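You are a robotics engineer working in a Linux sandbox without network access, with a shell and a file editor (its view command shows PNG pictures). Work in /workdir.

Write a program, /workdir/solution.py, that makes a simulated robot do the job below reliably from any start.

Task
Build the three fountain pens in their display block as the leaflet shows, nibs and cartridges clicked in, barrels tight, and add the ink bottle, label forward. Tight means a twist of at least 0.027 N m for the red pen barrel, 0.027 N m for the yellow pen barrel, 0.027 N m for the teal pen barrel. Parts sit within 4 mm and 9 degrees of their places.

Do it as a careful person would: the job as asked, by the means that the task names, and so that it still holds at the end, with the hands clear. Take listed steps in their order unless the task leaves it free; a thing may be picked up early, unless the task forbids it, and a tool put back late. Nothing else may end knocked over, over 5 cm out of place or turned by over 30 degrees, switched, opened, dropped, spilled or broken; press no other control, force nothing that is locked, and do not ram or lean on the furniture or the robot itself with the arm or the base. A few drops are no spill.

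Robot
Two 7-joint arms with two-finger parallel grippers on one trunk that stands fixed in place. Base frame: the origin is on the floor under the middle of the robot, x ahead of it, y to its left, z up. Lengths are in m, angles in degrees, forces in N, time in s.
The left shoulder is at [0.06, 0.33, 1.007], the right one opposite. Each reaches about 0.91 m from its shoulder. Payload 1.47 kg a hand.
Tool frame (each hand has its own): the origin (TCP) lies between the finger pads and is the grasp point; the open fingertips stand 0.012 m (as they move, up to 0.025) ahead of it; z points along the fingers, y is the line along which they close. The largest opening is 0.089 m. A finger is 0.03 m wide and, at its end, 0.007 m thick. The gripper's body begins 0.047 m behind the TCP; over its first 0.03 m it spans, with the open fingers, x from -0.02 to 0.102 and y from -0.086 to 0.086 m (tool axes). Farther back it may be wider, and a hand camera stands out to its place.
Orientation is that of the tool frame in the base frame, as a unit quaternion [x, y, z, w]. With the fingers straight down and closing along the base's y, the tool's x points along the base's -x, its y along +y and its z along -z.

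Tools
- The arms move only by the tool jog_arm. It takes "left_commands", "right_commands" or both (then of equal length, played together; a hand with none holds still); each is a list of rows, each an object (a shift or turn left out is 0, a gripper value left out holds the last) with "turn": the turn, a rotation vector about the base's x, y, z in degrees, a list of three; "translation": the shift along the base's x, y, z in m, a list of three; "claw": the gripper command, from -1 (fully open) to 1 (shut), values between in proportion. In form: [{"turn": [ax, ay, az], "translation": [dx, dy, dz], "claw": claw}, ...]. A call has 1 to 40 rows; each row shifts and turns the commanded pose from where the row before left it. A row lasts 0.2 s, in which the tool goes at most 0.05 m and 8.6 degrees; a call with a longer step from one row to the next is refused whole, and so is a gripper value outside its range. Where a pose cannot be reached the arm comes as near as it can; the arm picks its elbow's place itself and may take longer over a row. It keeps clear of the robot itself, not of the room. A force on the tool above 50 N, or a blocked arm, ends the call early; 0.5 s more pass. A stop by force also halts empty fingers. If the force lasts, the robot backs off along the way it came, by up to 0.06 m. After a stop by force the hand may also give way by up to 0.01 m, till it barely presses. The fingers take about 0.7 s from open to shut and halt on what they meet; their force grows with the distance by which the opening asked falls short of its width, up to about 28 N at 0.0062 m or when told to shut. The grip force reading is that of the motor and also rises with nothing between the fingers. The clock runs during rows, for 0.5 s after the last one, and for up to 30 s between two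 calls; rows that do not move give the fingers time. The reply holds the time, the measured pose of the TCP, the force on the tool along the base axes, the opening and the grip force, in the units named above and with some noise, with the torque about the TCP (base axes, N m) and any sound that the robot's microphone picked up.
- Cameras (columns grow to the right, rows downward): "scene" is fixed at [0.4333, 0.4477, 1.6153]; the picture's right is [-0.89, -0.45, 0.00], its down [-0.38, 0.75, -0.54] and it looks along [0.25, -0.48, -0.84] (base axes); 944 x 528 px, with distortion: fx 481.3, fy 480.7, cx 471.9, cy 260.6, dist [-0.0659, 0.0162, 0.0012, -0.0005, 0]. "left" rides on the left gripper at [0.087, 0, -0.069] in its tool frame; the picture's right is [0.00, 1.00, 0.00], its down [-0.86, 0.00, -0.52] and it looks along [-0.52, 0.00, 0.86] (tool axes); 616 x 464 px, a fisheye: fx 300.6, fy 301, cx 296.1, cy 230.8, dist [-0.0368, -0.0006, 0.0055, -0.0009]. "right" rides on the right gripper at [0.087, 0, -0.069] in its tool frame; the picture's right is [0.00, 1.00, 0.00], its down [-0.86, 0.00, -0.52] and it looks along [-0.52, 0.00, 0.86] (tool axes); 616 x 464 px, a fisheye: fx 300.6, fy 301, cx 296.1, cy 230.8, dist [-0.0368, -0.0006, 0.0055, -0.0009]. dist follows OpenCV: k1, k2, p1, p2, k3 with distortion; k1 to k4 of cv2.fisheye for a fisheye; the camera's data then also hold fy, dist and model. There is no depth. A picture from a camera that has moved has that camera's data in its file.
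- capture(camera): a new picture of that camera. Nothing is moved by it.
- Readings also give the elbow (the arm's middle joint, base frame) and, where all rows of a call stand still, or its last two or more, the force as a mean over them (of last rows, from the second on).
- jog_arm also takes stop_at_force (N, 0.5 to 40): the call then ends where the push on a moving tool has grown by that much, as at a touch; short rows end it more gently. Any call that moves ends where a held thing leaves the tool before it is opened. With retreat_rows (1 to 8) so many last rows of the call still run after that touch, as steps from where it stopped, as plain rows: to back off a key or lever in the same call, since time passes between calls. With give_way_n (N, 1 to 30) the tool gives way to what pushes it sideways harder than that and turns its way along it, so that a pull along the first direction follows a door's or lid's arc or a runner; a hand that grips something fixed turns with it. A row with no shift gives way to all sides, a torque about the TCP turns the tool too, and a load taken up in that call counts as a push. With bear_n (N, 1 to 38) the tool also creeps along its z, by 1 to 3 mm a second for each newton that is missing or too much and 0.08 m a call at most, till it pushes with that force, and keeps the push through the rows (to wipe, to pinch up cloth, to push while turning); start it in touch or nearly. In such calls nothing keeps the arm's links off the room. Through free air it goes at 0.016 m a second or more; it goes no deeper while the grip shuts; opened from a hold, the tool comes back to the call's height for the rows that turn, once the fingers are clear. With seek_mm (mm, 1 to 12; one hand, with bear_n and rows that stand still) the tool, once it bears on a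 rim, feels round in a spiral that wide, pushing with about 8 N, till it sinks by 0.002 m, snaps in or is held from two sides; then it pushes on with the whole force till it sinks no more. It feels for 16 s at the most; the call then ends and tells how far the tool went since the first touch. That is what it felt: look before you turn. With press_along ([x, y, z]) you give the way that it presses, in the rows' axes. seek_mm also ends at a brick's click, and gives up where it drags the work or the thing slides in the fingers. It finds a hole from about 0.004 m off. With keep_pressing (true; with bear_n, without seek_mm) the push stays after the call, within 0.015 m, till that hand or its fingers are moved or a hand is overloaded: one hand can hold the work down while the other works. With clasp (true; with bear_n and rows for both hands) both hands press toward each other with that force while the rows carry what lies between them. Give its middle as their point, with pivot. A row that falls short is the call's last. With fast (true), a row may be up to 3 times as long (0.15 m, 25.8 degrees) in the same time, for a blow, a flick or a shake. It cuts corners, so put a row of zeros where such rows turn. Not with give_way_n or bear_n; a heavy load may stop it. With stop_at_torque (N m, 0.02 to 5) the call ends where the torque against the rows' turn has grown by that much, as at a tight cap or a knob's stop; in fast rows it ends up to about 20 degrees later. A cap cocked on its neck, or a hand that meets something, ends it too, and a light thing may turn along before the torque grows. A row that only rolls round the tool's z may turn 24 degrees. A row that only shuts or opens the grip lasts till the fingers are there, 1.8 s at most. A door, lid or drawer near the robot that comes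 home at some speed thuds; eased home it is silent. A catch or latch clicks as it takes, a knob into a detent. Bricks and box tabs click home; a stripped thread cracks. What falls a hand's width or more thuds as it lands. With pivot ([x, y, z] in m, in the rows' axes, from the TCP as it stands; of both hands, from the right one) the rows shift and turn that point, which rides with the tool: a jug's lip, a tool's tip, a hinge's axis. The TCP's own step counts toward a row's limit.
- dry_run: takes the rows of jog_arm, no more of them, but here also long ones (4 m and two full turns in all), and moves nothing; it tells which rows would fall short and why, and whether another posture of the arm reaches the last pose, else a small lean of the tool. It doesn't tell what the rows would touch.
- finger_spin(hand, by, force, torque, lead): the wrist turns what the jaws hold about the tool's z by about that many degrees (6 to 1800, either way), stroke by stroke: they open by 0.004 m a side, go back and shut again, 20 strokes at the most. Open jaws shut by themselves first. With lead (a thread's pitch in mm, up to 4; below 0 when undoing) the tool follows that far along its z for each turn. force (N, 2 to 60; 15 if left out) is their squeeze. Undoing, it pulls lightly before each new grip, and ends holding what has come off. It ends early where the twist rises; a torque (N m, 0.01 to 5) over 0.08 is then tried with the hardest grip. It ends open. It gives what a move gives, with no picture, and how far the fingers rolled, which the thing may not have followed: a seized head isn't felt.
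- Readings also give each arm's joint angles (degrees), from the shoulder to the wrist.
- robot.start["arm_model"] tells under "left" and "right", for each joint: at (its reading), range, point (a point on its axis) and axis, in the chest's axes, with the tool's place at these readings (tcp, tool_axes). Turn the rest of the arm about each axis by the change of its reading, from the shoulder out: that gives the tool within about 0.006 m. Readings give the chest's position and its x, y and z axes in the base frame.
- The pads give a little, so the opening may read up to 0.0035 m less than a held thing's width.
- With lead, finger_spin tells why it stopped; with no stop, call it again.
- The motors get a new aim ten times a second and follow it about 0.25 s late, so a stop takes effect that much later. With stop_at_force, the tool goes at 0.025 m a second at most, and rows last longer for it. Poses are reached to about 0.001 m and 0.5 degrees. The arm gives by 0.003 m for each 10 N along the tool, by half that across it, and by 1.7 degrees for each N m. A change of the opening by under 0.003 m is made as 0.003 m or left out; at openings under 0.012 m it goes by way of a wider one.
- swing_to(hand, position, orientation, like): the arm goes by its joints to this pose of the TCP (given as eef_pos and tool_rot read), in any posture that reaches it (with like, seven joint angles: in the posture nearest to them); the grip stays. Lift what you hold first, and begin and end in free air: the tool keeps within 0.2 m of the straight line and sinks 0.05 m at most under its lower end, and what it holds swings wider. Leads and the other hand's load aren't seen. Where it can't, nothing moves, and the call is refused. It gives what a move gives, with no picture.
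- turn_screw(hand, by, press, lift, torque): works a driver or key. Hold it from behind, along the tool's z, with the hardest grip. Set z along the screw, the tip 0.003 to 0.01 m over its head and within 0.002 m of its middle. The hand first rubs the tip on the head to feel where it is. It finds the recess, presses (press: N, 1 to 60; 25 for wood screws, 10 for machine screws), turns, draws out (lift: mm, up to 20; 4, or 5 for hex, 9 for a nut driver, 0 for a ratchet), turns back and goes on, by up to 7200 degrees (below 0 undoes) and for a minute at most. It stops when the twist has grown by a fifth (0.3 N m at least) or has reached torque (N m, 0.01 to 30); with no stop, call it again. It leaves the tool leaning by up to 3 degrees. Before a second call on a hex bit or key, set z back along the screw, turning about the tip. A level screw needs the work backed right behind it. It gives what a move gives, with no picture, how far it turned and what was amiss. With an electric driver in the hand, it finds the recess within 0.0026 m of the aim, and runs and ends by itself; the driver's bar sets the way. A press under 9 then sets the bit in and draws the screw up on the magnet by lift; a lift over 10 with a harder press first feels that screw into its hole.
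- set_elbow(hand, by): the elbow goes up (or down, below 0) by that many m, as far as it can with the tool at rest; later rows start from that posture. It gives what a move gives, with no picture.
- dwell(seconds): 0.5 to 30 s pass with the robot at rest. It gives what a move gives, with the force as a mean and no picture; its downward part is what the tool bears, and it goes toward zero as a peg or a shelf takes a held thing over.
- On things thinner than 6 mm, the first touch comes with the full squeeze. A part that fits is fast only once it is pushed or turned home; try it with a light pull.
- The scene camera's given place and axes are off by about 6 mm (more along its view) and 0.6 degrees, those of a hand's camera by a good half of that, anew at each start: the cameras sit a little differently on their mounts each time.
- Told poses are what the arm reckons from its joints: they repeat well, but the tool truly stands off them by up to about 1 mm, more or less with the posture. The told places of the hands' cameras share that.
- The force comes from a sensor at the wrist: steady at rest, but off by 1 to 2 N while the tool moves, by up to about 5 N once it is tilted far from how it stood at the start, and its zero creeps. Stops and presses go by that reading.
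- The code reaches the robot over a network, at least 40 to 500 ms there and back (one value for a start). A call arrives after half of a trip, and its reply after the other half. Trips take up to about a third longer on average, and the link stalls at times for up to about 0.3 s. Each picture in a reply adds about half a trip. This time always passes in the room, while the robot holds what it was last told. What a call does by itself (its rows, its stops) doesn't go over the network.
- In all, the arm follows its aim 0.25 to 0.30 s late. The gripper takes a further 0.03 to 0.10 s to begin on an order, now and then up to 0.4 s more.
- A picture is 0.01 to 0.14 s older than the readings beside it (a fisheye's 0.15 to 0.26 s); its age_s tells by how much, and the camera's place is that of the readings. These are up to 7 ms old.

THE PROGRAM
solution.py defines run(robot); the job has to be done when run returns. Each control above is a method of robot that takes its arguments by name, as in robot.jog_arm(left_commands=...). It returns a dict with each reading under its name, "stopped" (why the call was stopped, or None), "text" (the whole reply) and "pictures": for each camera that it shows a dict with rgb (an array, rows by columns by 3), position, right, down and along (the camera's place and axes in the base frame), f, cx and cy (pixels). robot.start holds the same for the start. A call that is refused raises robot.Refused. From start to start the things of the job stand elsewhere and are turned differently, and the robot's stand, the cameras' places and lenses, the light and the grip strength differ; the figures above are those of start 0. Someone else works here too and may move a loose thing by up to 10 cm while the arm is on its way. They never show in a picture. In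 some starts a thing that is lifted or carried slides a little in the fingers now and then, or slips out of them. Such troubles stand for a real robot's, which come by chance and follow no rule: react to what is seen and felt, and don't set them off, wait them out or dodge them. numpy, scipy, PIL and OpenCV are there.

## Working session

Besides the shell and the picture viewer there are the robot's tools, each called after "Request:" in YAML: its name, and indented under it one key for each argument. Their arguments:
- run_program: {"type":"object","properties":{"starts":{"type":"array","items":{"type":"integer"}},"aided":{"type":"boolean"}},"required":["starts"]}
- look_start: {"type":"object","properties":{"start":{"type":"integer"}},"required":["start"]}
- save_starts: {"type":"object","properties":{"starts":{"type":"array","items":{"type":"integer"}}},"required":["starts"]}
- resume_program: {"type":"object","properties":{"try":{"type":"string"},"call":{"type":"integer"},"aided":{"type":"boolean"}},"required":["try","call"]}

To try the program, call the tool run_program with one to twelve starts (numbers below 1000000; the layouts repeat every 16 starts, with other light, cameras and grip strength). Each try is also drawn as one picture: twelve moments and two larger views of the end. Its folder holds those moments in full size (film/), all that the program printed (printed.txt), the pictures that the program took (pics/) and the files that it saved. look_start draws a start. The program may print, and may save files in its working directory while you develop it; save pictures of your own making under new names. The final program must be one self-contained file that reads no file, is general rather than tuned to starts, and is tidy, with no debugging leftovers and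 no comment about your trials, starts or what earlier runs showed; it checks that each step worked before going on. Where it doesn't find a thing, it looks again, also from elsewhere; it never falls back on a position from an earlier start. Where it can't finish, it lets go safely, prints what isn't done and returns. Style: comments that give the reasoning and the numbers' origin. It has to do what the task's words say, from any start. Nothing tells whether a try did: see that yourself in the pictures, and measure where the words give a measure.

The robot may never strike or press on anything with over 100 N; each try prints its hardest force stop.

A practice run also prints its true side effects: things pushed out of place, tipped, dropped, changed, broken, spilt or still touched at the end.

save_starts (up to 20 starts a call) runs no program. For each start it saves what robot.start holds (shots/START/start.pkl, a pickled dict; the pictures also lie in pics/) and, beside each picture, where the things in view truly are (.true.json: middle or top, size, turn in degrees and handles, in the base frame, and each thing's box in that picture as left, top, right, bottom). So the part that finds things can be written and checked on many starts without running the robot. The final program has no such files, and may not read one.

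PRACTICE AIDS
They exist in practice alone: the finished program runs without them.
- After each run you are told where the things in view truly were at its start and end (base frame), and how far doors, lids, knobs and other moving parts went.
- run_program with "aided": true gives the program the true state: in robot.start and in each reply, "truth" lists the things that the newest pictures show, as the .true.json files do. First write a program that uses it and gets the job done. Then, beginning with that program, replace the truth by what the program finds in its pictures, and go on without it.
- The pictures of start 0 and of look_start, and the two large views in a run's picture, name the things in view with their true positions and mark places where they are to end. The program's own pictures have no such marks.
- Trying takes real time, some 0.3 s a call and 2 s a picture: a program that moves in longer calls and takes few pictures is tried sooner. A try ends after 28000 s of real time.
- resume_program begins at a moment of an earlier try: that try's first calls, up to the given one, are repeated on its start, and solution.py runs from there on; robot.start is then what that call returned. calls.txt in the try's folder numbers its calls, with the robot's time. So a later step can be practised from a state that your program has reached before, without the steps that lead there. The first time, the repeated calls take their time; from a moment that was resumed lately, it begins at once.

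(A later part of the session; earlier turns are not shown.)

```bash
cd /workdir && ls && wc -l src/*.py && cat mk.sh && cat dev/ed.py
```

```text
dev
final.py
final_v6.py
final_v7.py
mk.sh
pics
runs
shots
solution.py
src
src_v1
src_v2
src_v3
src_v4
src_v5
src_v6
src_v7
start0
   52 src/a_head.py
  185 src/b2_stray.py
  252 src/b_vision.py
  325 src/c_motion.py
  618 src/d_job.py
 1432 total
#!/bin/sh
cd /workdir; cat src/a_head.py src/b_vision.py src/b2_stray.py src/c_motion.py src/d_job.py > final.py
if [ "$1" = dev ]; then cat final.py dev/instrument.py $2 > solution.py; else cp final.py solution.py; fi
python3 -c "import ast;ast.parse(open('/workdir/solution.py').read())"
def sub(f,a,b):
    s=open(f).read();assert s.count(a)==1,(f,a,s.count(a));open(f,'w').write(s.replace(a,b))
def between(f,a,b,new):
    s=open(f).read();i=s.index(a);j=s.index(b,i) if b else len(s);open(f,'w').write(s[:i]+new+s[j:])
A,B,C,D=('/workdir/src/%s.py'%n for n in('a_head','b_vision','c_motion','d_job'));I='/workdir/dev/instrument.py'
```

```bash
cd /workdir && cat src/d_job.py
```

```text
# ---------------------------------------------------------------- the job

Part = namedtuple("Part", [
    "name", "rack",
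    "row", "deck", "foot",  # how far back in the rack it stands, the rack's height there, its foot's
    "length",
    "bands",  # from its foot up: to what length it has what radius and paint (None: the pen's colour)
    "mouth",  # 1 if it is open at its top, -1 if at its foot
    "coloured",  # from what height to what height in the rack, and at what radius, it shows that colour
    "pinch", "width",  # how far from its foot it is taken, and its width there
    "end",  # how far from its foot it is taken when it lies, to be stood up
    "fitting",  # in the pen, its foot's heights on the rim, just inside and on the seat; the play there
    "entry", "built",  # the top of what it goes into or over, and its own top once it is home
    "clear"])  # a height above all that stands on the table by then
CAP = Part("cap", SteppedRack, row=0.03, deck=0.763, foot=0.744, length=0.062,
           bands=((0.001, 0.0055, None), (0.003, 0.0072, None), (0.055, 0.0082, None),
                  (0.062, 0.0084, "gold")), mouth=1,
           coloured=(0.775, 0.8, 0.008), pinch=0.046, width=0.0165, end=0.063,
           fitting=(0.772, 0.769, 0.752, 0.0008), entry=0.772, built=0.812, clear=0.83)
NIB = Part("nib", SteppedRack, row=-0.033, deck=0.79, foot=0.764, length=0.043,
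           bands=((0.013, 0.003, "black"), (0.025, 0.0055, "black"), (0.0315, 0.008, None),
                  (0.043, 0.0054, "gold")), mouth=1,
           coloured=(0.792, 0.796, 0.007), pinch=0.033, width=0.0108, end=0.038,
           fitting=(0.812, 0.796, 0.788, 0.001), entry=0.812, built=0.829, clear=0.845)
CARTRIDGE = Part("cartridge", FlatRack, row=-0.03, deck=0.76, foot=0.745, length=0.048,
                 bands=((0.004, 0.0026, None), (0.037, 0.0036, None), (0.042, 0.0036, "white"),
                        (0.048, 0.0036, None)), mouth=0,
                 coloured=(0.765, 0.785, 0.0036), pinch=0.028, width=0.0072, end=0.044,
                 fitting=(0.829, 0.8268, 0.8245, 0.001), entry=0.829, built=0.86, clear=0.875)
BARREL = Part("barrel", FlatRack, row=0.03, deck=0.76, foot=0.745, length=0.08,
              bands=((0.066, 0.008, None), (0.072, 0.007, None), (0.076, 0.0057, None),
                     (0.08, 0.0035, "gold")), mouth=-1,
              coloured=(0.765, 0.82, 0.008), pinch=0.048, width=0.016, end=0.058,
              fitting=(0.829, 0.826, 0.822, 0.0005), entry=0.86, built=0.898, clear=CLEAR)
PARTS = (CAP, NIB, CARTRIDGE, BARREL)
# Places (x, y toward the arm's own side, lean) from which a hand at its home's height sees,
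# between them, all of the table that it can reach.
LOOKOUTS = [(0.555, 0.3, 20), (0.58, 0.12, 25), (0.58, 0.15, 10), (0.6, 0.15, 40),
            (0.6, 0.42, 25), (0.58, 0, 10)]
POCKET = (Block.pocket, 0, Block.top)


def socket_of(colour):
    return Block.sockets[colour], 0, Block.top


class Workplace:
    """The two arms, and what they know of the things on the table."""

    def __init__(self, robot):
        self.left, self.right = Arm(robot, "left"), Arm(robot, "right")
        self.arm = self.left  # the one at work; the other one waits at home
        self.owners = {SteppedRack: self.left, FlatRack: self.right}
        self.poses = {}  # where each thing was last seen
        self.slots = {}  # (part, colour): its spot on the rack
        self.added = set()  # those of them that are in the block
        self.lost = {}  # those that a failed step has left somewhere, and about where
        self.failed_grips = []

    def take_arm(self, arm):
        """Each step begins with both arms at home."""
        self.arm.go_home()
        self.arm = arm
        return arm

    def nearer_arm(self, point):
        return self.left if point[1] > 0 else self.right

    def locate(self, view, thing):
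        """Update the thing's pose from this view; tells whether it shows there."""
        results = search(view, thing)
        if thing is Bottle:  # the block's pocket is as dark and has the same outline
            pocket = placed(self.poses[Block], POCKET)
            results = [result for result in results if np.linalg.norm((result[0] - pocket)[:2]) > 0.02]
        elif thing in self.poses:
            results.append(fit([view], thing, self.poses[thing], (0.006, 0.003, 0.0015)))
        pose, support = max(results, key=lambda result: result[1], default=(None, 0))
        if support >= thing.least_support:
            if thing is Bottle and thing in self.poses:  # square: keep to the same face
                pose[2] += 90 * round((self.poses[thing][2] - pose[2]) / 90)
            self.poses[thing] = pose
        return support >= thing.least_support

    def find(self, arm, thing):
        self.take_arm(arm)
        for x, y, lean in LOOKOUTS:
            arm.over(np.array([x, y * arm.side, arm.home[2]]), stance(0, lean), exact=False)
            if self.locate(arm.look(), thing):
                return
        raise Unfinished(f"the {thing.name} is not to be seen")

    def sight(self, arm, thing, spot, angle, lean, height, clear):
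        """Look at a spot on a thing from close by, at this angle to its facing, until the thing
        is where the look before had it: someone may move it. Returns the last view."""
        for _ in range(6):
            before = placed(self.poses[thing], spot)
            arm.stand_off(before, self.poses[thing][2] + angle, lean, height, clear)
            view = arm.look()
            if not self.locate(view, thing):
                self.find(arm, thing)
            elif np.linalg.norm(placed(self.poses[thing], spot) - before) < 0.004:
                return view
        raise Unfinished(f"two looks at the {thing.name} do not agree")

    def survey(self, rack):
        """Find a rack and the block, calibrate the arm's camera, and tell the parts' colours."""
        arm = self.owners[rack]
        self.find(arm, rack)
        self.find(arm, Block)
        # The camera sits some millimetres off its told place. Only its true place makes views of
        # the block from different sides, heights and leans agree.
        angle, views = arm.bearing(self.poses[Block]) - self.poses[Block][2], []
        for right, aside, lean, height in ((0, 0, 25, 0.93), (-0.05, -35, 35, 0.86), (0, 0, 45, 0.86),
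                                           (0.05, 35, 35, 0.86)):
            spot = placed(self.poses[Block], (right, 0, Block.top))
            arm.stand_off(spot, self.poses[Block][2] + angle + aside, lean, height, 0.86)
            views.append(arm.look())
        self.poses[Block], support = fit(views, Block, self.poses[Block], calibrate=True)
        if support < 0.45:
            arm.mount[:] = 0
            raise Unfinished("the views of the block do not agree")
        self.read_colours(arm, rack)

    def read_colours(self, arm, rack):
        """Note which colour stands in which slot, looking at the rack's front row and over it."""
        for angle in (0, -20, 20):
            view = self.sight(arm, rack, (0, -0.03, rack.middle), angle, 40, 0.86, 0.86)
            slots = {}
            for part in (part for part in PARTS if part.rack is rack):
                spots = [(right, part.row, part.deck) for right in rack.slots]
                colours = name_colours(view, placed(self.poses[rack], spots), *part.coloured)
                slots.update({(part, colour): spot for colour, spot in zip(colours or (), spots)})
            if len(slots) == 6:
                self.slots.update(slots)
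                return
        raise Unfinished("the parts' colours cannot be told apart")

    def stand_in(self, arm, part, thing, hole, angle, lean, ahead=0.0):
        """Stand the held part in a hole of a rack or the block; tells whether its foot went in.
        ahead is how far in front of the corner it hangs."""
        deck = hole[2]
        with suppress(Unfinished):
            self.sight(arm, thing, hole, angle, min(lean, 40), 0.835 + arm.hold, part.clear)  # over the racks
        azimuth = self.poses[thing][2] + angle
        aim = placed(self.poses[thing], hole) - ahead * heading(azimuth)
        arm.over(at(aim, deck + 0.008 + arm.hold), stance(azimuth, lean), part.clear)
        # A cap gets 0.0085 m in before its clip lands; inside is half of that.
        if peck(arm, aim, deck, deck - 0.0045, deck - min(0.015, arm.hold - 0.002), play=0.001, tries=40):
            return True
        arm.feel(deck - 0.002)  # then it is at least let go standing
        return False


class Grip:
    """A way to pinch a part that has got away: from this azimuth and lean, so far from its foot."""

    def __init__(self, part, foot, axis, azimuth, lean, place):
        self.azimuth, self.lean, self.lies = azimuth, lean, abs(axis[2]) < 0.7
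        self.width = 2 * max(radius for _, radius, _ in part.bands)
        # The fingers turn a part that lies askew their way as they close, but need room for it.
        self.skew = abs(axis @ heading(azimuth + 90))
        self.gap = self.width + 0.011 + 0.045 * self.skew
        # Beside a part that lies, the pads' lowest corner goes down to the ground. When the hand
        # leans back, that is their other corner.
        other_corner = stance(azimuth, lean).apply([0.03 * (lean < 0), 0, 0])
        offset = (0.001 - self.width / 2) * self.lies * UP - other_corner
        self.point = foot + place * axis + offset
        # The leans at which the part would be upright and level, and which way its top then points.
        rise = np.degrees(np.arctan2(axis[2], axis @ heading(azimuth)))
        self.upright, self.level = lean + 90 - rise, (lean - rise + 75) % 180 - 75
        self.turn = rise + self.level - lean
        # Where its foot hangs when it is upright.
        along, _, across = stance(azimuth, rise).inv().apply(offset)
        self.hold, self.ahead = place + along, -across
        # Under 30 degrees the gripper is on the part's top, over 70 the wrist is on the table.
        self.stands_up = 29 < self.upright < 70 and self.hold > 0.01 and self.skew < 0.25

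    def is_like(self, other):
        return np.linalg.norm(self.point - other.point) < 0.01 and abs(self.azimuth - other.azimuth) < 25

    def take(self, arm):
        arm.release(self.gap)
        arm.over(self.point + 0.035 * UP, stance(self.azimuth, self.lean))
        if arm.feel(self.point[2] - 0.005 * self.lies):
            if arm.foot > self.point[2] + 0.004:
                raise Unfinished("the fingers met something on the way down")
            arm.move(arm.rows(arm.aim + (0.001 + retreat(self.gap) - retreat(self.width)) * UP))
        arm.play(claw(0))
        if not 0.004 < arm.gap < self.width + 0.007:
            raise Unfinished("it was not between the fingers")
        arm.hold = np.clip(self.hold, 0.001, 0.06)


class EndToEnd(Grip):
    """A grip on both ends of a part that lies along a wall, where only the pads' edges get to it:
    their front edges if the wall is behind it, else their corners."""
    lies, stands_up, hold = True, False, 0

    def __init__(self, part, foot, axis, azimuth, lean, wall_behind):
        self.azimuth, self.lean, self.level = azimuth, lean, lean
        self.width, self.gap = part.length, min(part.length + 0.014, OPENING)
        self.skew = 3 * np.hypot(axis @ heading(azimuth), axis[2])  # its ends soon miss the pads
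        self.turn = np.copysign(90, axis @ heading(azimuth + 90))
        radius = part.width / 2
        short = min(0.025, radius / np.tan(np.radians(lean))) if wall_behind else radius / 2
        self.point = (foot + part.length / 2 * axis + (0.001 - radius) * UP - short * heading(azimuth)
                      + stance(azimuth, lean).apply(retreat(self.width) * UP))


class Recovery:
    """Brings a part that has got away back into its slot. A cap goes straight to its socket instead:
    it has to be turned to the notch, and only the block is heavy enough for that.

    A part that lies can be stood up only from a grip that leans back over its top, and that is in
    reach only near the robot. So it is mostly laid down there first, the right way round."""

    def __init__(self, work, part, colour):
        self.work, self.part, self.colour = work, part, colour
        self.slot, self.socket = work.slots[part, colour], socket_of(colour)
        self.owner = work.owners[part.rack]  # the arm that stands it up
        if part is CAP:
            self.owner = work.nearer_arm(placed(work.poses[Block], self.socket))

    def run(self):
        """Tells whether the part is in its pen; else it is in its slot."""
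        work, part = self.work, self.part
        for thing in (SteppedRack, FlatRack, Block, Bottle):  # the fingers have to keep clear of them all
            work.find(work.owners.get(thing, work.right), thing)
        for _ in range(8):
            middle, axis = self.find()
            if self.is_in_pen(middle, axis) or self.is_in_slot(middle, axis):
                return self.is_in_pen(middle, axis)
            work.take_arm(work.arm)
            arm, grip = self.choose_grip(middle - part.length / 2 * axis, axis)
            try:
                grip.take(work.take_arm(arm))
            except Unfinished:
                work.failed_grips.append(grip)
                raise
            with arm.carrying():
                arm.move(arm.rows(arm.aim + 0.03 * UP, step=0.012))
                arm.go_home()
                if arm.gap < 0.004:
                    raise Unfinished("it slipped from the fingers")
                if grip.stands_up:
                    self.stand_up(arm, grip)
                else:
                    self.lay_down(arm, grip)
            work.lost[part, self.colour] = arm.point
        raise Unfinished("it does not stay where it is put")

    def stands(self, middle, axis, thing, hole, highest):
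        """Whether the part, lying so, is upright in this hole with its top no higher than that."""
        top = middle + self.part.length / 2 * axis
        aside = np.linalg.norm((top - placed(self.work.poses[thing], hole))[:2])
        return axis[2] > 0.95 and aside < 0.007 and top[2] < highest

    def is_in_pen(self, middle, axis):
        # A cap has to be down; the others rest up to 0.005 m higher till they are fastened.
        highest = self.part.built + (0.005 if self.part is CAP else 0.009)
        return self.stands(middle, axis, Block, self.socket, highest)

    def is_in_slot(self, middle, axis):
        return self.stands(middle, axis, self.part.rack, self.slot, self.part.foot + self.part.length + 0.004)

    def relief(self):
        """The table with all else that stands on it."""
        work, part = self.work, self.part
        relief, block = Relief(work.poses), work.poses[Block]
        relief.add(placed(block, (Block.pocket, 0, Block.floor)), 0.022, hole=True)
        for (other, colour), slot in work.slots.items():  # each pen's parts come in their order
            stands = placed(work.poses[other.rack], slot)
< truncated lines 273-362 >
...r, self.relief()
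        lean = np.clip(grip.level, -30, 60)  # a part that is not level then topples
        spots = sorted(product(np.arange(0.57, 0.7, 0.02), np.arange(-0.5, 0.51, 0.025)),
                       key=lambda spot: np.hypot(spot[0] - 0.59, spot[1] - 0.3 * owner.side))
        room = np.mgrid[-0.025:0.026:0.01, -0.06:0.041:0.01, TABLE:1].reshape(3, -1).T
        for ready, spot, turn in product((True, False), spots, (-90, 90, -60, 60, -110, 110, -30, 30)):
            direction = owner.bearing(spot) + turn  # from its foot to its top
            aside = (direction - grip.turn - arm.bearing(spot) + 180) % 360 - 180
            around = placed((*spot, direction), room)
            if abs(aside) > 120 or relief.above(around).min() < 0 or around[:, 0].min() < 0.53:
                continue
            foot = at(spot, TABLE + part.width / 2) - part.pinch * heading(direction)
            then = Grip(part, foot, heading(direction), direction, -25, part.end)
            then.point += 0.015 * heading(owner.bearing(spot))  # to spare, since it may roll a little
            point = at(spot, TABLE + 0.002 + 0.03 * max(0, -np.sin(np.radians(lean))))
            azimuth = arm.bearing(spot) + aside
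            if (arm.reaches(point, azimuth, lean)
                    and (not ready or owner.fits(relief, then.point, direction, -25, 0.045))
                    and arm.fits(relief, point, azimuth, lean, max(0.04, arm.gap + 0.008))):
                tilt = part.length * abs(np.sin(np.radians(grip.level - lean)))
                arm.over(point + (0.025 + tilt) * UP, stance(azimuth, lean))
                arm.feel(point[2] - 0.005 - retreat(arm.gap) - arm.hold, force=2)
                arm.release(min(arm.gap + 0.008, OPENING))
                return
        raise Unfinished("there is no free spot to lay it down")


class Job(Workplace):
    """The steps of the leaflet."""

    def attempt(self, what, step, *arguments):
        """Try a step up to eight times, each from a new look; tells whether it was done."""
        for _ in range(8):
            try:
                step(*arguments)
                return True
            except (Unfinished, self.arm.robot.Refused) as trouble:
                print(f"{what}: {trouble}")
                self.arm.aim_here()
                self.arm.release(np.clip(self.arm.gap + 0.008, 0.03, OPENING))
                self.arm.go_home()
        return False

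    def plan_grip(self, arm, part, slot, socket):
        """The least lean within reach, and the hand's angles to the rack's and the block's facing.
        From 30 degrees on the gripper passes over the part that it holds. Caps and nibs stand in the
        rack turned as they go into the block, so for them both angles are the same."""
        rack, block = self.poses[part.rack], self.poses[Block]
        source = at(placed(rack, slot), part.foot + part.pinch)
        target = at(placed(block, socket), part.entry + part.pinch)
        for lean in range(30, 61):
            for aside in sorted(range(-24, 25, 3), key=abs):
                place = arm.bearing(target) + aside - block[2]
                pick = place if part.rack is SteppedRack else arm.bearing(source) - rack[2]
                ends = (target + 0.008 * UP, target - 0.032 * UP)  # of the way in
                if (arm.reaches(source, rack[2] + pick, lean)
                        and all(arm.reaches(end, block[2] + place, lean) for end in ends)):
                    return pick, place, lean
        raise Unfinished("out of reach")

    def add_part(self, part, colour):
        """Bring a part into its pen and fasten it. After any trouble, first see what has become of it."""
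        try:
            if (part, colour) not in self.lost or not Recovery(self, part, colour).run():
                self.fetch(part, colour)
            {CAP: self.seat, BARREL: self.tighten}.get(part, self.click_in)(part, colour)
        except Unfinished:
            if self.arm.hold or (part, colour) not in self.lost:
                self.lost[part, colour] = self.arm.point
            raise
        self.added.add((part, colour))

    def fetch(self, part, colour):
        """Bring a part from its slot to where it rests in its pen, and keep hold of it."""
        arm, slot = self.take_arm(self.owners[part.rack]), self.slots[part, colour]
        pick, place, lean = self.plan_grip(arm, part, slot, socket_of(colour))
        arm.release(0.03)  # narrow enough to pass between neighbours 0.06 m apart
        self.sight(arm, part.rack, slot, pick, lean, 0.85, part.clear)
        pose = self.poses[part.rack]
        foot = at(placed(pose, slot), part.foot)
        take(arm, foot, stance(pose[2] + pick, lean), part.pinch, part.length, part.width)
        try:
            arm.move(arm.rows(arm.aim + 0.03 * UP, step=0.012))
            self.insert(arm, part, colour, place, lean)
        except Unfinished:
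            if arm.gap > 0.004:  # its slot also stands it upright again
                arm.aim_here()
                self.stand_in(arm, part, part.rack, slot, pick, lean)
                arm.release(arm.gap + 0.006)
            raise

    def insert(self, arm, part, colour, angle, lean):
        hover = part.entry + 0.008 + arm.hold
        view = self.sight(arm, Block, socket_of(colour), angle, lean, max(hover, 0.85), part.clear)
        if abs(arm.gap - part.width) > 0.003:
            raise Unfinished("it slipped from the fingers")
        azimuth, aim = self.poses[Block][2] + angle, placed(self.poses[Block], socket_of(colour))
        if part is BARREL:
            aim = aim - self.barrel_offset(arm, view, colour, azimuth)
        arm.over(at(aim, hover), stance(azimuth, lean))
        if peck(arm, aim, *part.fitting, tries=25 if part is BARREL else 80):
            return
        if part is not BARREL or arm.foot > CARTRIDGE.built:
            raise Unfinished("it does not go in")
        # A touch on the rim can catch the barrel's thread, and then the pen hangs from it. So it is
        # left there: let go, the pen drops back, and the twist will tell whether the barrel is on.
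        arm.move(arm.rows(at(aim, arm.aim[2])))
        arm.feel(part.fitting[2])

    @staticmethod
    def barrel_offset(arm, view, colour, azimuth):
        """Where the held barrel's foot is from the corner; it has only 0.5 mm of play on the nib."""
        rim = Arc(arm.foot, 0.008, PEN_TINTS[colour], range(15, 166, 10))
        whole = View(view.lens, arm.gap, arm.mount, masked=False)
        foot, support = fit([whole], rim, at(arm.point, azimuth), (0.004, 0.002, 0.0015))
        # With much lean the barrel's top hides its foot from the camera.
        return at(foot - arm.point, 0) if support > 0.5 else np.zeros(3)

    def face_pen(self, colour, height, clear):
        """Look at a pen's socket with the nearer arm, which can swing the wider strokes about it. Returns
        that arm, the pen's axis at this height, and the strokes' azimuth, half width and lean."""
        axis = at(placed(self.poses[Block], socket_of(colour)), height)
        arm = self.take_arm(self.nearer_arm(axis))
        azimuth = arm.bearing(axis)
        lean, half = next(((lean, half) for lean in (45, 52, 60) for half in range(48, 23, -4)
                           if arm.reaches(axis, azimuth + half, lean)), (60, 20))
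        arm.release(0.028)
        self.sight(arm, Block, socket_of(colour), azimuth - self.poses[Block][2], 35, clear + 0.005, clear)
        return arm, at(placed(self.poses[Block], socket_of(colour)), height), azimuth, half, lean

    def seat(self, part, colour):
        """See to it that a cap's clip is in the socket's notch. Straight from its slot it is turned right.
        Turned otherwise it rests on its clip, 0.0135 m higher, but it also goes down at 45 and at 135
        degrees to either side. From there it is turned on to the next angle at which it does."""
        socket, recovery = socket_of(colour), Recovery(self, part, colour)
        fetched = self.arm.hold > 0
        self.arm.release(0.023)  # one that has caught in the socket's mouth then slides down by itself
        if fetched and not recovery.is_in_pen(*recovery.look_round(self.arm.point)[1:]):
            raise Unfinished("it does not go all the way down")
        if (part, colour) not in self.lost:
            return
        for _ in range(6):
            # Seen from 0.08 m farther off, the clip stands out from the cap.
            arm = self.take_arm(self.nearer_arm(placed(self.poses[Block], socket)))
            view = self.sight(arm, Block, np.add(socket, (0, -0.08, 0)), 0, 45, 0.85, 0.85)
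            if shows_clip(view, placed(self.poses[Block], socket), colour):
                return
            arm, foot, azimuth, *_ = self.face_pen(colour, Block.floor, 0.84)
            take(arm, foot, stance(azimuth + 44, 58), 0.05, part.length, part.width)  # above the clip
            arm.move(arm.rows(arm.aim + 0.0135 * UP, step=0.006), exact=False)
            if not sink_cap(arm, foot, azimuth + 44 - np.r_[38:55:4, 82:99:4], 58):
                break
            arm.release(0.023)
        raise Unfinished("its clip does not go into the notch")

    def click_in(self, part, colour):
        """Click a nib or cartridge home; one that is no longer held rests 0.004 m above that."""
        if not self.arm.hold:
            arm, foot, azimuth, _, lean = self.face_pen(colour, part.built + 0.004 - part.length, part.clear)
            take(arm, foot, stance(azimuth, lean), part.pinch, part.length, part.width)
        if not click(self.arm):
            raise Unfinished("it does not click")
        self.arm.release(0.03)

    def tighten(self, part, colour):
        """Screw a barrel down, held 0.037 m under its top."""
        self.arm.release(0.023)
        arm, axis, azimuth, half, lean = self.face_pen(colour, 0.866, part.clear)
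        come_down(arm, axis, stance(azimuth, lean), part.clear)
        tight = screw_down(arm, axis, azimuth, half, lean)
        arm.move(arm.rows(at(axis, arm.aim[2]), stance(azimuth, lean)))
        if not tight:
            raise Unfinished("it does not get tight")

    def straighten(self, colour):
        """A pen can stay leaning by 5 degrees in its socket. Pinched from two sides, it stands upright."""
        arm, axis, azimuth, half, lean = self.face_pen(colour, 0.872, CLEAR)
        arm.release(0.04)  # its tip may be 0.013 m off
        come_down(arm, axis, stance(azimuth, lean), CLEAR)
        for side in (-half, half):
            arm.move(arm.rows(axis, stance(azimuth + side, lean)))
            arm.play(claw(BARREL.width - 0.003) + claw(0.04))
        arm.move(arm.rows(axis, stance(azimuth, lean)))

    def face_label(self, arm):
        """Turn the bottle's pose to the labelled face, of those that the hand can reach."""
        bearing, found = arm.bearing(self.poses[Bottle]), self.poses[Bottle][2]
        for facing in sorted(found + np.array([-90, 0, 90]), key=lambda a: abs(a - bearing))[:2]:
            self.poses[Bottle][2] = facing
            view = self.sight(arm, Bottle, (0, 0, Bottle.middle), 0, 35, 0.86, CLEAR)
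            if shows_label(view, self.poses[Bottle], TABLE):
                return
        raise Unfinished("its label is on no side that the hand can reach")

    def add_bottle(self):
        arm, lean = self.take_arm(self.right), 35
        arm.release(0.06)
        try:
            self.find(arm, Bottle)
        except Unfinished:
            return self.inspect()  # it may have slipped into its pocket
        self.face_label(arm)
        # Pinched 8 mm short of its middle, which keeps the gripper's links short of the teal pen.
        pose, short = self.poses[Bottle], 0.008
        take(arm, placed(pose, (0, -short, TABLE)), stance(pose[2], lean), 0.026, 0.064, 0.0347)
        with arm.carrying():
            # Glass is carried only just above the block. But so near the body the wrist may have
            # wound up and not get there; at home it unwinds.
            low, block = Block.top + 0.013, self.poses[Block]
            way = [(placed(block, (Block.pocket, back, z + arm.hold)), stance(block[2], lean))
                   for back, z in ((-0.08, low), (0, low), (0, Block.floor))]
            if not arm.could_follow((at(arm.aim, low + arm.hold), None), *way):
                arm.go_home()
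            self.sight(arm, Block, POCKET, 0, lean, low + arm.hold, low)
            if arm.gap < 0.03:
                raise Unfinished("it slipped from the fingers")
            aim = placed(self.poses[Block], (Block.pocket, -short, Block.top + 0.006 + arm.hold))
            arm.over(aim, stance(self.poses[Block][2], lean))
            if not peck(arm, aim, Block.top, 0.758, Block.floor, play=0.0008):
                raise Unfinished("it does not go into its pocket")
        arm.release(0.043)  # no wider: the teal pen stands 0.055 m from the bottle's middle
        arm.move(arm.rows(at(arm.aim, 0.82), step=0.02))

    def inspect(self):
        """A last look: the pens stand upright in the leaflet's order, and the bottle's label is in front."""
        view = self.sight(self.take_arm(self.right), Block, (0, 0, Block.top), 0, 50, 0.92, CLEAR)
        pose = self.poses[Block]
        feet = placed(pose, [socket_of(colour) for colour in Block.sockets])
        if name_colours(view, feet, 0.83, 0.89, 0.008) != tuple(Block.sockets):
            raise Unfinished("the three barrels do not show in their places")
        if not shows_label(view, at(placed(pose, POCKET), pose[2]), Block.floor):
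            raise Unfinished("the bottle's label does not show in its place")
        for colour, foot in zip(Block.sockets, feet):
            if not stands_straight(view, foot, colour):
                self.straighten(colour)
                raise Unfinished(f"the {colour} pen did not stand straight")


def run(robot):
    job, undone = Job(robot), []
    for arm in (job.left, job.right):
        arm.swing_home()
    surveyed = {rack: job.attempt(rack.name, job.survey, rack) for rack in (SteppedRack, FlatRack)}
    pens = list(Block.sockets)  # those that are right so far; nothing is built on a failed step
    for part in PARTS:
        # Each arm begins at the far socket, so that it never works across a part that it has set.
        for colour in list(Block.sockets)[::-1 if part.rack is SteppedRack else 1]:
            what = f"{colour} {part.name}"
            if not (colour in pens and surveyed[part.rack] and job.attempt(what, job.add_part, part, colour)):
                pens = [pen for pen in pens if pen != colour]
                undone.append(what)
    if not (Block in job.poses and job.attempt(Bottle.name, job.add_bottle)):
        undone.append(Bottle.name)
    if not undone and not job.attempt("last look", job.inspect):
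        undone.append("the last look did not confirm the work")
    job.arm.go_home()
    print("Not done: " + ", ".join(undone) if undone else "Done.")
```

```bash
cd /workdir && cat src/a_head.py src/c_motion.py
```

```text
"""Build three fountain pens in their display block and add the ink bottle.

The order is the leaflet's: caps, nibs, cartridges, barrels, bottle. The block, the two racks
and the bottle are found by fitting their outlines to the hand cameras' pictures, anew before
every grip and every insertion. The last millimetre of each insertion is found by touch. A cap
is then checked by sight, a nib or cartridge by its click, a barrel by its twist. A part that
gets away is looked for, picked up as it lies and stood up again.

Lengths are in m, angles in degrees, forces in N. The things' sizes, colours and the heights of
their rims and seats are measured ones; the figures of arms and cameras are from the robot's data.
"""
from collections import namedtuple
from contextlib import contextmanager, suppress
from copy import copy
from functools import cache
from itertools import permutations, product, takewhile

import cv2
import numpy as np
from scipy.spatial.transform import Rotation
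from scipy.stats.qmc import Halton

UP = np.array([0.0, 0.0, 1.0])
TABLE = 0.74
CLEAR = 0.915  # a height above the finished pens


class Unfinished(Exception):
    """A step did not work; the message tells what was seen or felt."""


def heading(azimuth):
    """The level unit vector at this azimuth (degrees from the base's x)."""
    angle = np.radians(azimuth)
    return np.stack([np.cos(angle), np.sin(angle), 0 * angle], -1)


def at(point, z):
    return np.array([point[0], point[1], z])


def placed(pose, points):
    """Points given as (to the right, to the back, height) on a thing at pose (x, y, facing),
    in the base frame. Facing is the azimuth along which one looks at the thing's front."""
    axes = np.array([heading(pose[2] - 90), heading(pose[2]), UP])
    return np.asarray(points, float) @ axes + at(pose, 0)


def unit(vectors):
    return vectors / np.linalg.norm(vectors, axis=-1, keepdims=True)


# ---------------------------------------------------------------- moving

OPENING = 0.0888
# Points in the tool's axes. The hand always leans, so that it passes over the neighbouring
# parts, and pinches with the lower corner of its pads; all moves are moves of that corner.
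CORNER = np.array([-0.015, 0, 0.0243])
CAMERA = np.array([0.087, 0, -0.069])
WRIST = np.array([-0.076, 0, -0.247])
# Joint angles with elbow up and wrist straight, far from every joint's limit.
EASY_POSTURE = [5, -9, 0, 125, 0, 44, 0]
PAUSE = [{}]  # a row of zeros: the arm lags its aim by a row and would cut corners without it


def stance(azimuth, lean):
    """The tool's orientation with the fingers pointing this far from straight down toward
    this azimuth, and closing level."""
    lean = np.radians(lean)
    x = np.cos(lean) * heading(azimuth) + np.sin(lean) * UP
    z = np.sin(lean) * heading(azimuth) - np.cos(lean) * UP
    return Rotation.from_matrix(np.array([x, np.cross(z, x), z]).T)


def retreat(gap):
    """How far the fingertips have drawn back at this opening; 0.013 m when they are wide open."""
    return 0.013 * (gap / OPENING) ** 2


@cache
def hand_points(gap, shut):
    """Points about 0.008 m apart that fill the hand as it closes from gap to shut, in the tool's axes
    and from the corner."""
    # Cross sections as (z, x from, x to, half the width), taken from one hand's pictures of the other.
    body = [(-0.28, -0.125, -0.02, 0.05), (-0.16, -0.055, 0.045, 0.05), (-0.08, -0.05, 0.035, 0.053),
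            (-0.075, -0.025, 0.035, 0.053), (-0.046, -0.022, 0.03, 0.053)]
    camera = [(-0.13, 0.03, 0.06, 0.01), (-0.09, 0.05, 0.112, 0.02), (-0.05, 0.068, 0.102, 0.02)]
    fingers = [(z - retreat(gap), -0.015, 0.015, gap / 2 + thick) for z, thick in (
        (-0.07, 0.042), (-0.034, 0.038), (-0.014, 0.018), (0.012, 0.013), (CORNER[2], 0.007))]
    points = []
    for sections in map(np.array, (body, camera, fingers)):
        for z in np.union1d(sections[:, 0], np.arange(*sections[[0, -1], 0], 0.008)):
            back, front, half = (np.interp(z, sections[:, 0], column) for column in sections.T[1:])
            points += product(np.linspace(back, front, 2 + int((front - back) / 0.008)),
                              np.linspace(-half, half, 2 + int(half / 0.004)), [z])
    return np.array([(x, y, z) for x, y, z in points if abs(y) >= shut / 2 or z < -0.03]) - CORNER


def claw(gap):
    """A row that opens or shuts the fingers to this gap."""
    return [{"claw": 1 - 2 * gap / OPENING}]


class Arm:
    """One arm, the aim that it was last given, and the correction of its camera's mount."""

    def __init__(self, robot, hand):
        self.robot, self.hand = robot, hand
        self.side = 1 if hand == "left" else -1
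        self.shoulder = np.array([0.06, 0.33 * self.side, 1.007])
        self.home = np.array([0.555, 0.3 * self.side, 0.995])
        self.mount = np.zeros(6)
        self.hold = 0.0  # how far the foot of what it holds hangs below the corner
        self.read(robot.start)
        self.aim_here()

    def read(self, reply):
        self.rotation = Rotation.from_quat(reply[f"{self.hand}_tool_rot"])
        self.point = reply[f"{self.hand}_eef_pos"] + self.rotation.apply(CORNER)
        self.force = np.array(reply[f"{self.hand}_contact_force"])
        torque = reply[f"{self.hand}_ft_torque"] - np.cross(self.rotation.apply(CORNER), self.force)
        self.twist = torque[2]  # about the upright through the corner
        self.gap, self.squeeze = reply[f"{self.hand}_finger_gap"], reply[f"{self.hand}_grasp_force"]
        self.joints = np.array(reply[f"{self.hand}_joint angles"])

    def aim_here(self):
        self.aim, self.aim_rotation, self.owed = self.point, self.rotation, np.zeros(3)

    @property
    def foot(self):
        return self.point[2] - self.hold

    def bearing(self, point):
        return np.degrees(np.arctan2(point[1] - self.shoulder[1], point[0] - self.shoulder[0]))

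    def reaches(self, point, azimuth, lean):
        """Up to 0.63 m from shoulder to wrist the elbow is still bent and the arm follows well."""
        wrist = point + stance(azimuth, lean).apply(WRIST - CORNER)
        return np.linalg.norm(wrist - self.shoulder) < 0.63

    def rows(self, point, rotation=None, step=0.04, turn_step=8):
        """Rows that take the corner straight from the last aim to this one."""
        start, first = self.aim, self.aim_rotation
        self.aim, self.aim_rotation = point, first if rotation is None else rotation
        turn = (self.aim_rotation * first.inv()).as_rotvec(degrees=True)
        count = 1 + int(max(np.linalg.norm(point - start) / step, np.linalg.norm(turn) / turn_step) - 1e-6)
        shares = np.linspace(0, 1, count + 1)[:, None]
        turned = Rotation.from_rotvec(shares * turn, degrees=True) * first
        rows = []
        for shift in np.diff(start + shares * (point - start) - turned.apply(CORNER), axis=0):
            # The robot rounds each shift to 0.1 mm; the remainder goes into the next row.
            rounded = (shift + self.owed).round(4)
            self.owed = self.owed + shift - rounded
            rows.append({"translation": rounded.tolist(), "turn": (turn / count).tolist()})
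        return rows

    def could_follow(self, *poses):
        """Whether the arm could go through these poses from the posture that it has."""
        twin = copy(self)
        rows = [row for pose in poses for row in twin.rows(*pose, step=0.05, turn_step=20)]
        return "fall short" not in self.robot.dry_run(**{f"{self.hand}_commands": rows})["text"]

    def fits(self, relief, point, azimuth, lean, gap, shut=0):
        """Whether the hand gets from its home to this pose and, but for its very tips, meets nothing.
        The other hand waits at home, from 0.21 m beyond the middle on."""
        if not self.reaches(point, azimuth, lean):
            return False
        hand = point + stance(azimuth, lean).apply(hand_points(round(gap, 3), shut))
        return (relief.above(hand).min() > -0.003 and (hand[:, 1] * self.side).min() > -0.16
                and self.could_follow((at(point, self.home[2]), stance(azimuth, lean)), (point, None)))

    def play(self, rows, **stops):
        """Play rows, in calls of at most 40, until one of the calls is stopped."""
        for first in range(0, len(rows), 40):
            reply = self.robot.jog_arm(**{f"{self.hand}_commands": rows[first:first + 40]}, **stops)
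            self.read(reply)
            if reply["stopped"]:
                break
        return reply

    def move(self, rows, exact=True):
        """Play rows through free air. Unless the pose is only one to look from, it must be reached."""
        stopped = self.play(rows)["stopped"]
        if not stopped and np.linalg.norm(self.point - self.aim) > 0.002:
            stopped = self.play(2 * PAUSE)["stopped"]  # it may only be late
        if stopped or np.linalg.norm(self.point - self.aim) > 0.003:
            self.aim_here()
            if stopped or exact:
                raise Unfinished(stopped or f"the {self.hand} hand fell short")
        # Rows are relative, so the aim is eased toward the readings lest the two drift apart;
        # eased only, as a single pose is off by some 0.5 mm.
        self.aim = self.aim + 0.3 * (self.point - self.aim)
        astray = (self.rotation * self.aim_rotation.inv()).as_rotvec()
        self.aim_rotation = Rotation.from_rotvec(0.3 * astray) * self.aim_rotation

    def over(self, point, rotation, clear=0.0, exact=True):
        """Go up, across and down to a pose, crossing with the held part's foot at clear or higher."""
        z = max(self.aim[2], point[2], clear + self.hold)
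        rows = self.rows(at(self.aim, z), step=0.03) + PAUSE if z > self.aim[2] + 0.003 else []
        rows += self.rows(at(point, z), rotation)
        self.move(rows + (PAUSE + self.rows(point, step=0.03) if z > point[2] + 0.001 else []), exact)

    def feel(self, foot, force=2.5):
        """Go down till the foot is at this height; tells whether it touched something first."""
        rows = self.rows(at(self.aim, foot + self.hold), step=0.004)
        touched = bool(self.play(rows, stop_at_force=force)["stopped"])
        if touched:
            self.aim = at(self.aim, self.point[2] - 0.0005)
        return touched

    def release(self, gap):
        self.play(claw(gap))
        self.hold = 0.0

    def stand_off(self, target, azimuth, lean, height, clear):
        """Go where the camera has the target 11 degrees above its axis, clear of the fingers.
        The axis is tilted 31 degrees from the fingers, hence the 20."""
        eye = stance(azimuth, lean).apply(CAMERA - CORNER)
        ahead = (height + eye[2] - target[2]) * np.tan(np.radians(lean - 20))
        point = at(target - eye - ahead * heading(azimuth), height)
        self.over(point, stance(azimuth, lean), clear, exact=False)

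    def look(self):
        # The picture is up to 0.26 s older than the camera's place that comes with it.
        self.read(self.robot.dwell(seconds=0.5))
        picture = self.robot.capture(camera=self.hand)["pictures"][self.hand]
        return View(picture, self.gap, self.mount)

    def swing_home(self):
        rotation = stance(0, 20)
        with suppress(self.robot.Refused):  # then the arm goes on in the posture that it has
            self.read(self.robot.swing_to(hand=self.hand, like=EASY_POSTURE,
                                          position=(self.home - rotation.apply(CORNER)).tolist(),
                                          orientation=rotation.as_quat().tolist()))
            self.aim_here()

    def go_home(self):
        """Draw back to the arm's own side. The joints drift into twisted postures from move to
        move and would end at their limits, so here they are brought back."""
        if np.linalg.norm(self.point - self.home) > 0.01:
            with suppress(Unfinished):
                # Far out the arm cannot rise much, so the rest of the height is gained on the way.
                rise = self.rows(at(self.aim, max(self.aim[2], CLEAR + self.hold)), step=0.03)
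                self.move(rise + PAUSE + self.rows(self.home, stance(0, 20)))
        if abs(self.joints - EASY_POSTURE).max() > 25:
            self.swing_home()

    @contextmanager
    def carrying(self):
        """Where the carrying fails with the thing still in hand, set it down where it was taken."""
        point, rotation = self.aim, self.aim_rotation
        try:
            yield
        except Unfinished:
            if self.hold and self.gap > 0.004:
                self.aim_here()
                self.go_home()
                self.over(point + 0.03 * UP, rotation)
                self.feel(point[2] - self.hold)
            raise


def come_down(arm, point, rotation, height):
    """From this height, come down with open fingers around an upright thing."""
    arm.over(at(point, height), rotation)
    if arm.feel(point[2], force=4):
        raise Unfinished("the fingers met something on the way down")


def take(arm, foot, rotation, pinch, length, width):
    """Pinch an upright thing so far above its foot."""
    come_down(arm, foot + pinch * UP, rotation, foot[2] + length + 0.006)
    arm.play(claw(0))
    if abs(arm.gap - width) > 0.003:
        raise Unfinished("it was not between the fingers")
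    arm.hold = arm.point[2] - foot[2]


def peck(arm, aim, rim, inside, goal, play, tries=80):
    """Lower the held part at aim toward the height goal; tells whether its foot got below inside.
    After a touch it is lifted over the rim and tried beside, since dragged along it would take
    the loose work with it. play is how far from the hole's middle the part still goes in."""
    offsets = np.mgrid[-4:4.1:0.2, -4:4.1:0.2, 0:1].reshape(3, -1).T / 1000
    misses = []
    for _ in range(tries):
        asked, touched = arm.aim, arm.feel(goal)
        if arm.gap < 0.004:
            raise Unfinished("it slipped from the fingers")
        if not touched or arm.foot < inside:
            return True
        if 0.001 < arm.foot - rim < 0.006:  # it met the rim early, so it has slid down in the fingers
            arm.hold += arm.foot - rim - 0.0005
        # Each miss makes the hole less likely where the hand was and, less so, where it was sent.
        # Sight is mostly good to 1 mm, but a part that has tipped in the fingers adds up to 3 mm.
        misses += [(arm.point, 0.75), (at(asked, arm.point[2]), 0.25)]
        odds = (1 + (offsets ** 2).sum(1) / 0.002 ** 2) ** -2
        for point, weight in misses:
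            if point[2] - arm.hold >= inside:
                odds *= 1 - weight * np.exp(-((offsets - at(point - aim, 0)) ** 2).sum(1) / (2 * play ** 2))
        lifted = max(arm.foot, rim) + 0.005 + arm.hold
        arm.move(arm.rows(at(arm.aim, lifted), step=0.01) + PAUSE
                 + arm.rows(at(aim + offsets[odds.argmax()], lifted)))
    return False


def click(arm):
    """Push the held part down, some 5 N more each time; tells whether it snapped in. Pushed
    straight it takes 9 to 15 N; if it holds out, it is let go to right itself, and taken anew."""
    forward = unit(at(arm.rotation.apply(UP), 0))
    for most in (16, 21, 26, 26):
        start, snapped = arm.point, False
        for _ in range(9):
            # A leaning hand gives way forward under the load; that is taken back to push straight.
            astray = 0.7 * at(arm.point - start, 0) + 0.001 * forward
            reply = arm.play(arm.rows(arm.aim - astray - 0.006 * UP, step=0.003))
            snapped = "snap" in reply["text"]
            if snapped or reply["stopped"] or arm.force[2] > most:
                break
            if start[2] - arm.point[2] > 0.012:  # the click is 0.004 m deep
                raise Unfinished("there is nothing under it")
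        arm.play(arm.rows(at(start, arm.point[2] + 0.0003), step=0.006))
        if snapped:
            return True
        arm.play(claw(0.02) + claw(0))
    return False


def sink_cap(arm, socket, azimuths, lean):
    """Turn the held cap, its foot in the socket, from one azimuth to the next and try it at each; tells
    whether it went down. It is turned lifted, so that it cannot take the block along."""
    offset, feet = arm.aim_rotation.inv().apply(at(arm.aim - socket, 0)), {}

    def sinks(azimuth, force):
        lifted, rotation = arm.aim[2] + 0.003, stance(azimuth, lean)
        arm.move(arm.rows(at(arm.aim, lifted)) + PAUSE
                 + arm.rows(at(socket + rotation.apply(offset), lifted), rotation), exact=False)
        touched = arm.feel(Block.floor + 0.005, force)
        if arm.gap < 0.004:
            raise Unfinished("it slipped from the fingers")
        feet[azimuth] = arm.foot
        return not touched or arm.foot < Block.floor + 0.008

    # Into a corner of the socket the clip goes only if the cap gives way by 1 mm. Held, it may
    # merely dip there, and then needs a firmer push or to be let go.
    return any(sinks(azimuth, 2.5) for azimuth in azimuths) or sinks(min(feet, key=feet.get), 6)


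def screw_down(arm, axis, azimuth, half, lean):
    """Turn a barrel clockwise about its axis, by strokes of the whole hand from half to the one
    side of this azimuth to half to the other; tells whether it got tight."""
    # The thread is three turns of 1.6 mm; 70 degrees more take up the play and wind up the pads.
    needed = int(np.ceil((3 * 360 + 70) / (2 * half)))
    asked, tight = BARREL.width - 0.0032, False
    for stroke in range(1, needed + 9):
        point = axis - min(0.005, 0.0016 * (stroke - 1) * 2 * half / 360) * UP
        arm.move(arm.rows(point, stance(azimuth + half, lean)))
        arm.play(claw(asked) + arm.rows(point - 0.0004 * UP, stance(azimuth - half, lean)) + 3 * PAUSE)
        if arm.gap < 0.0145:
            raise Unfinished("there is no barrel between the fingers")
        # Squeezing with 11 to 16 N, the pads slip at 0.07 to 0.13 N m: well above tight, and too
        # little to turn the block. Grippers differ, so the gap is led by the force (4.5 N a mm).
        asked += 0.7 * (arm.squeeze - np.clip(12 + stroke - needed, 11, 16)) / 4500
        # The sensor's zero creeps and is off while the hand moves, so the twist is what goes at
        # rest when the fingers open. That is good to 0.02 N m, hence 0.05 for the 0.027 asked.
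        wound = arm.twist
        arm.play(claw(0.028) + 3 * PAUSE)
        tight = stroke >= needed and wound - arm.twist > 0.05
        if tight:
            break
    # The pen has gone along till its clip is wedged in the notch, and slipping pads roll it askew.
    # Pinched from the other side it stands upright, and it turns back freely.
    arm.move(arm.rows(arm.aim, stance(azimuth + half - 4, lean)))
    arm.play(claw(asked) + 3 * PAUSE + arm.rows(arm.aim, stance(azimuth + half, lean)) + PAUSE)
    arm.release(0.028)
    return tight
```

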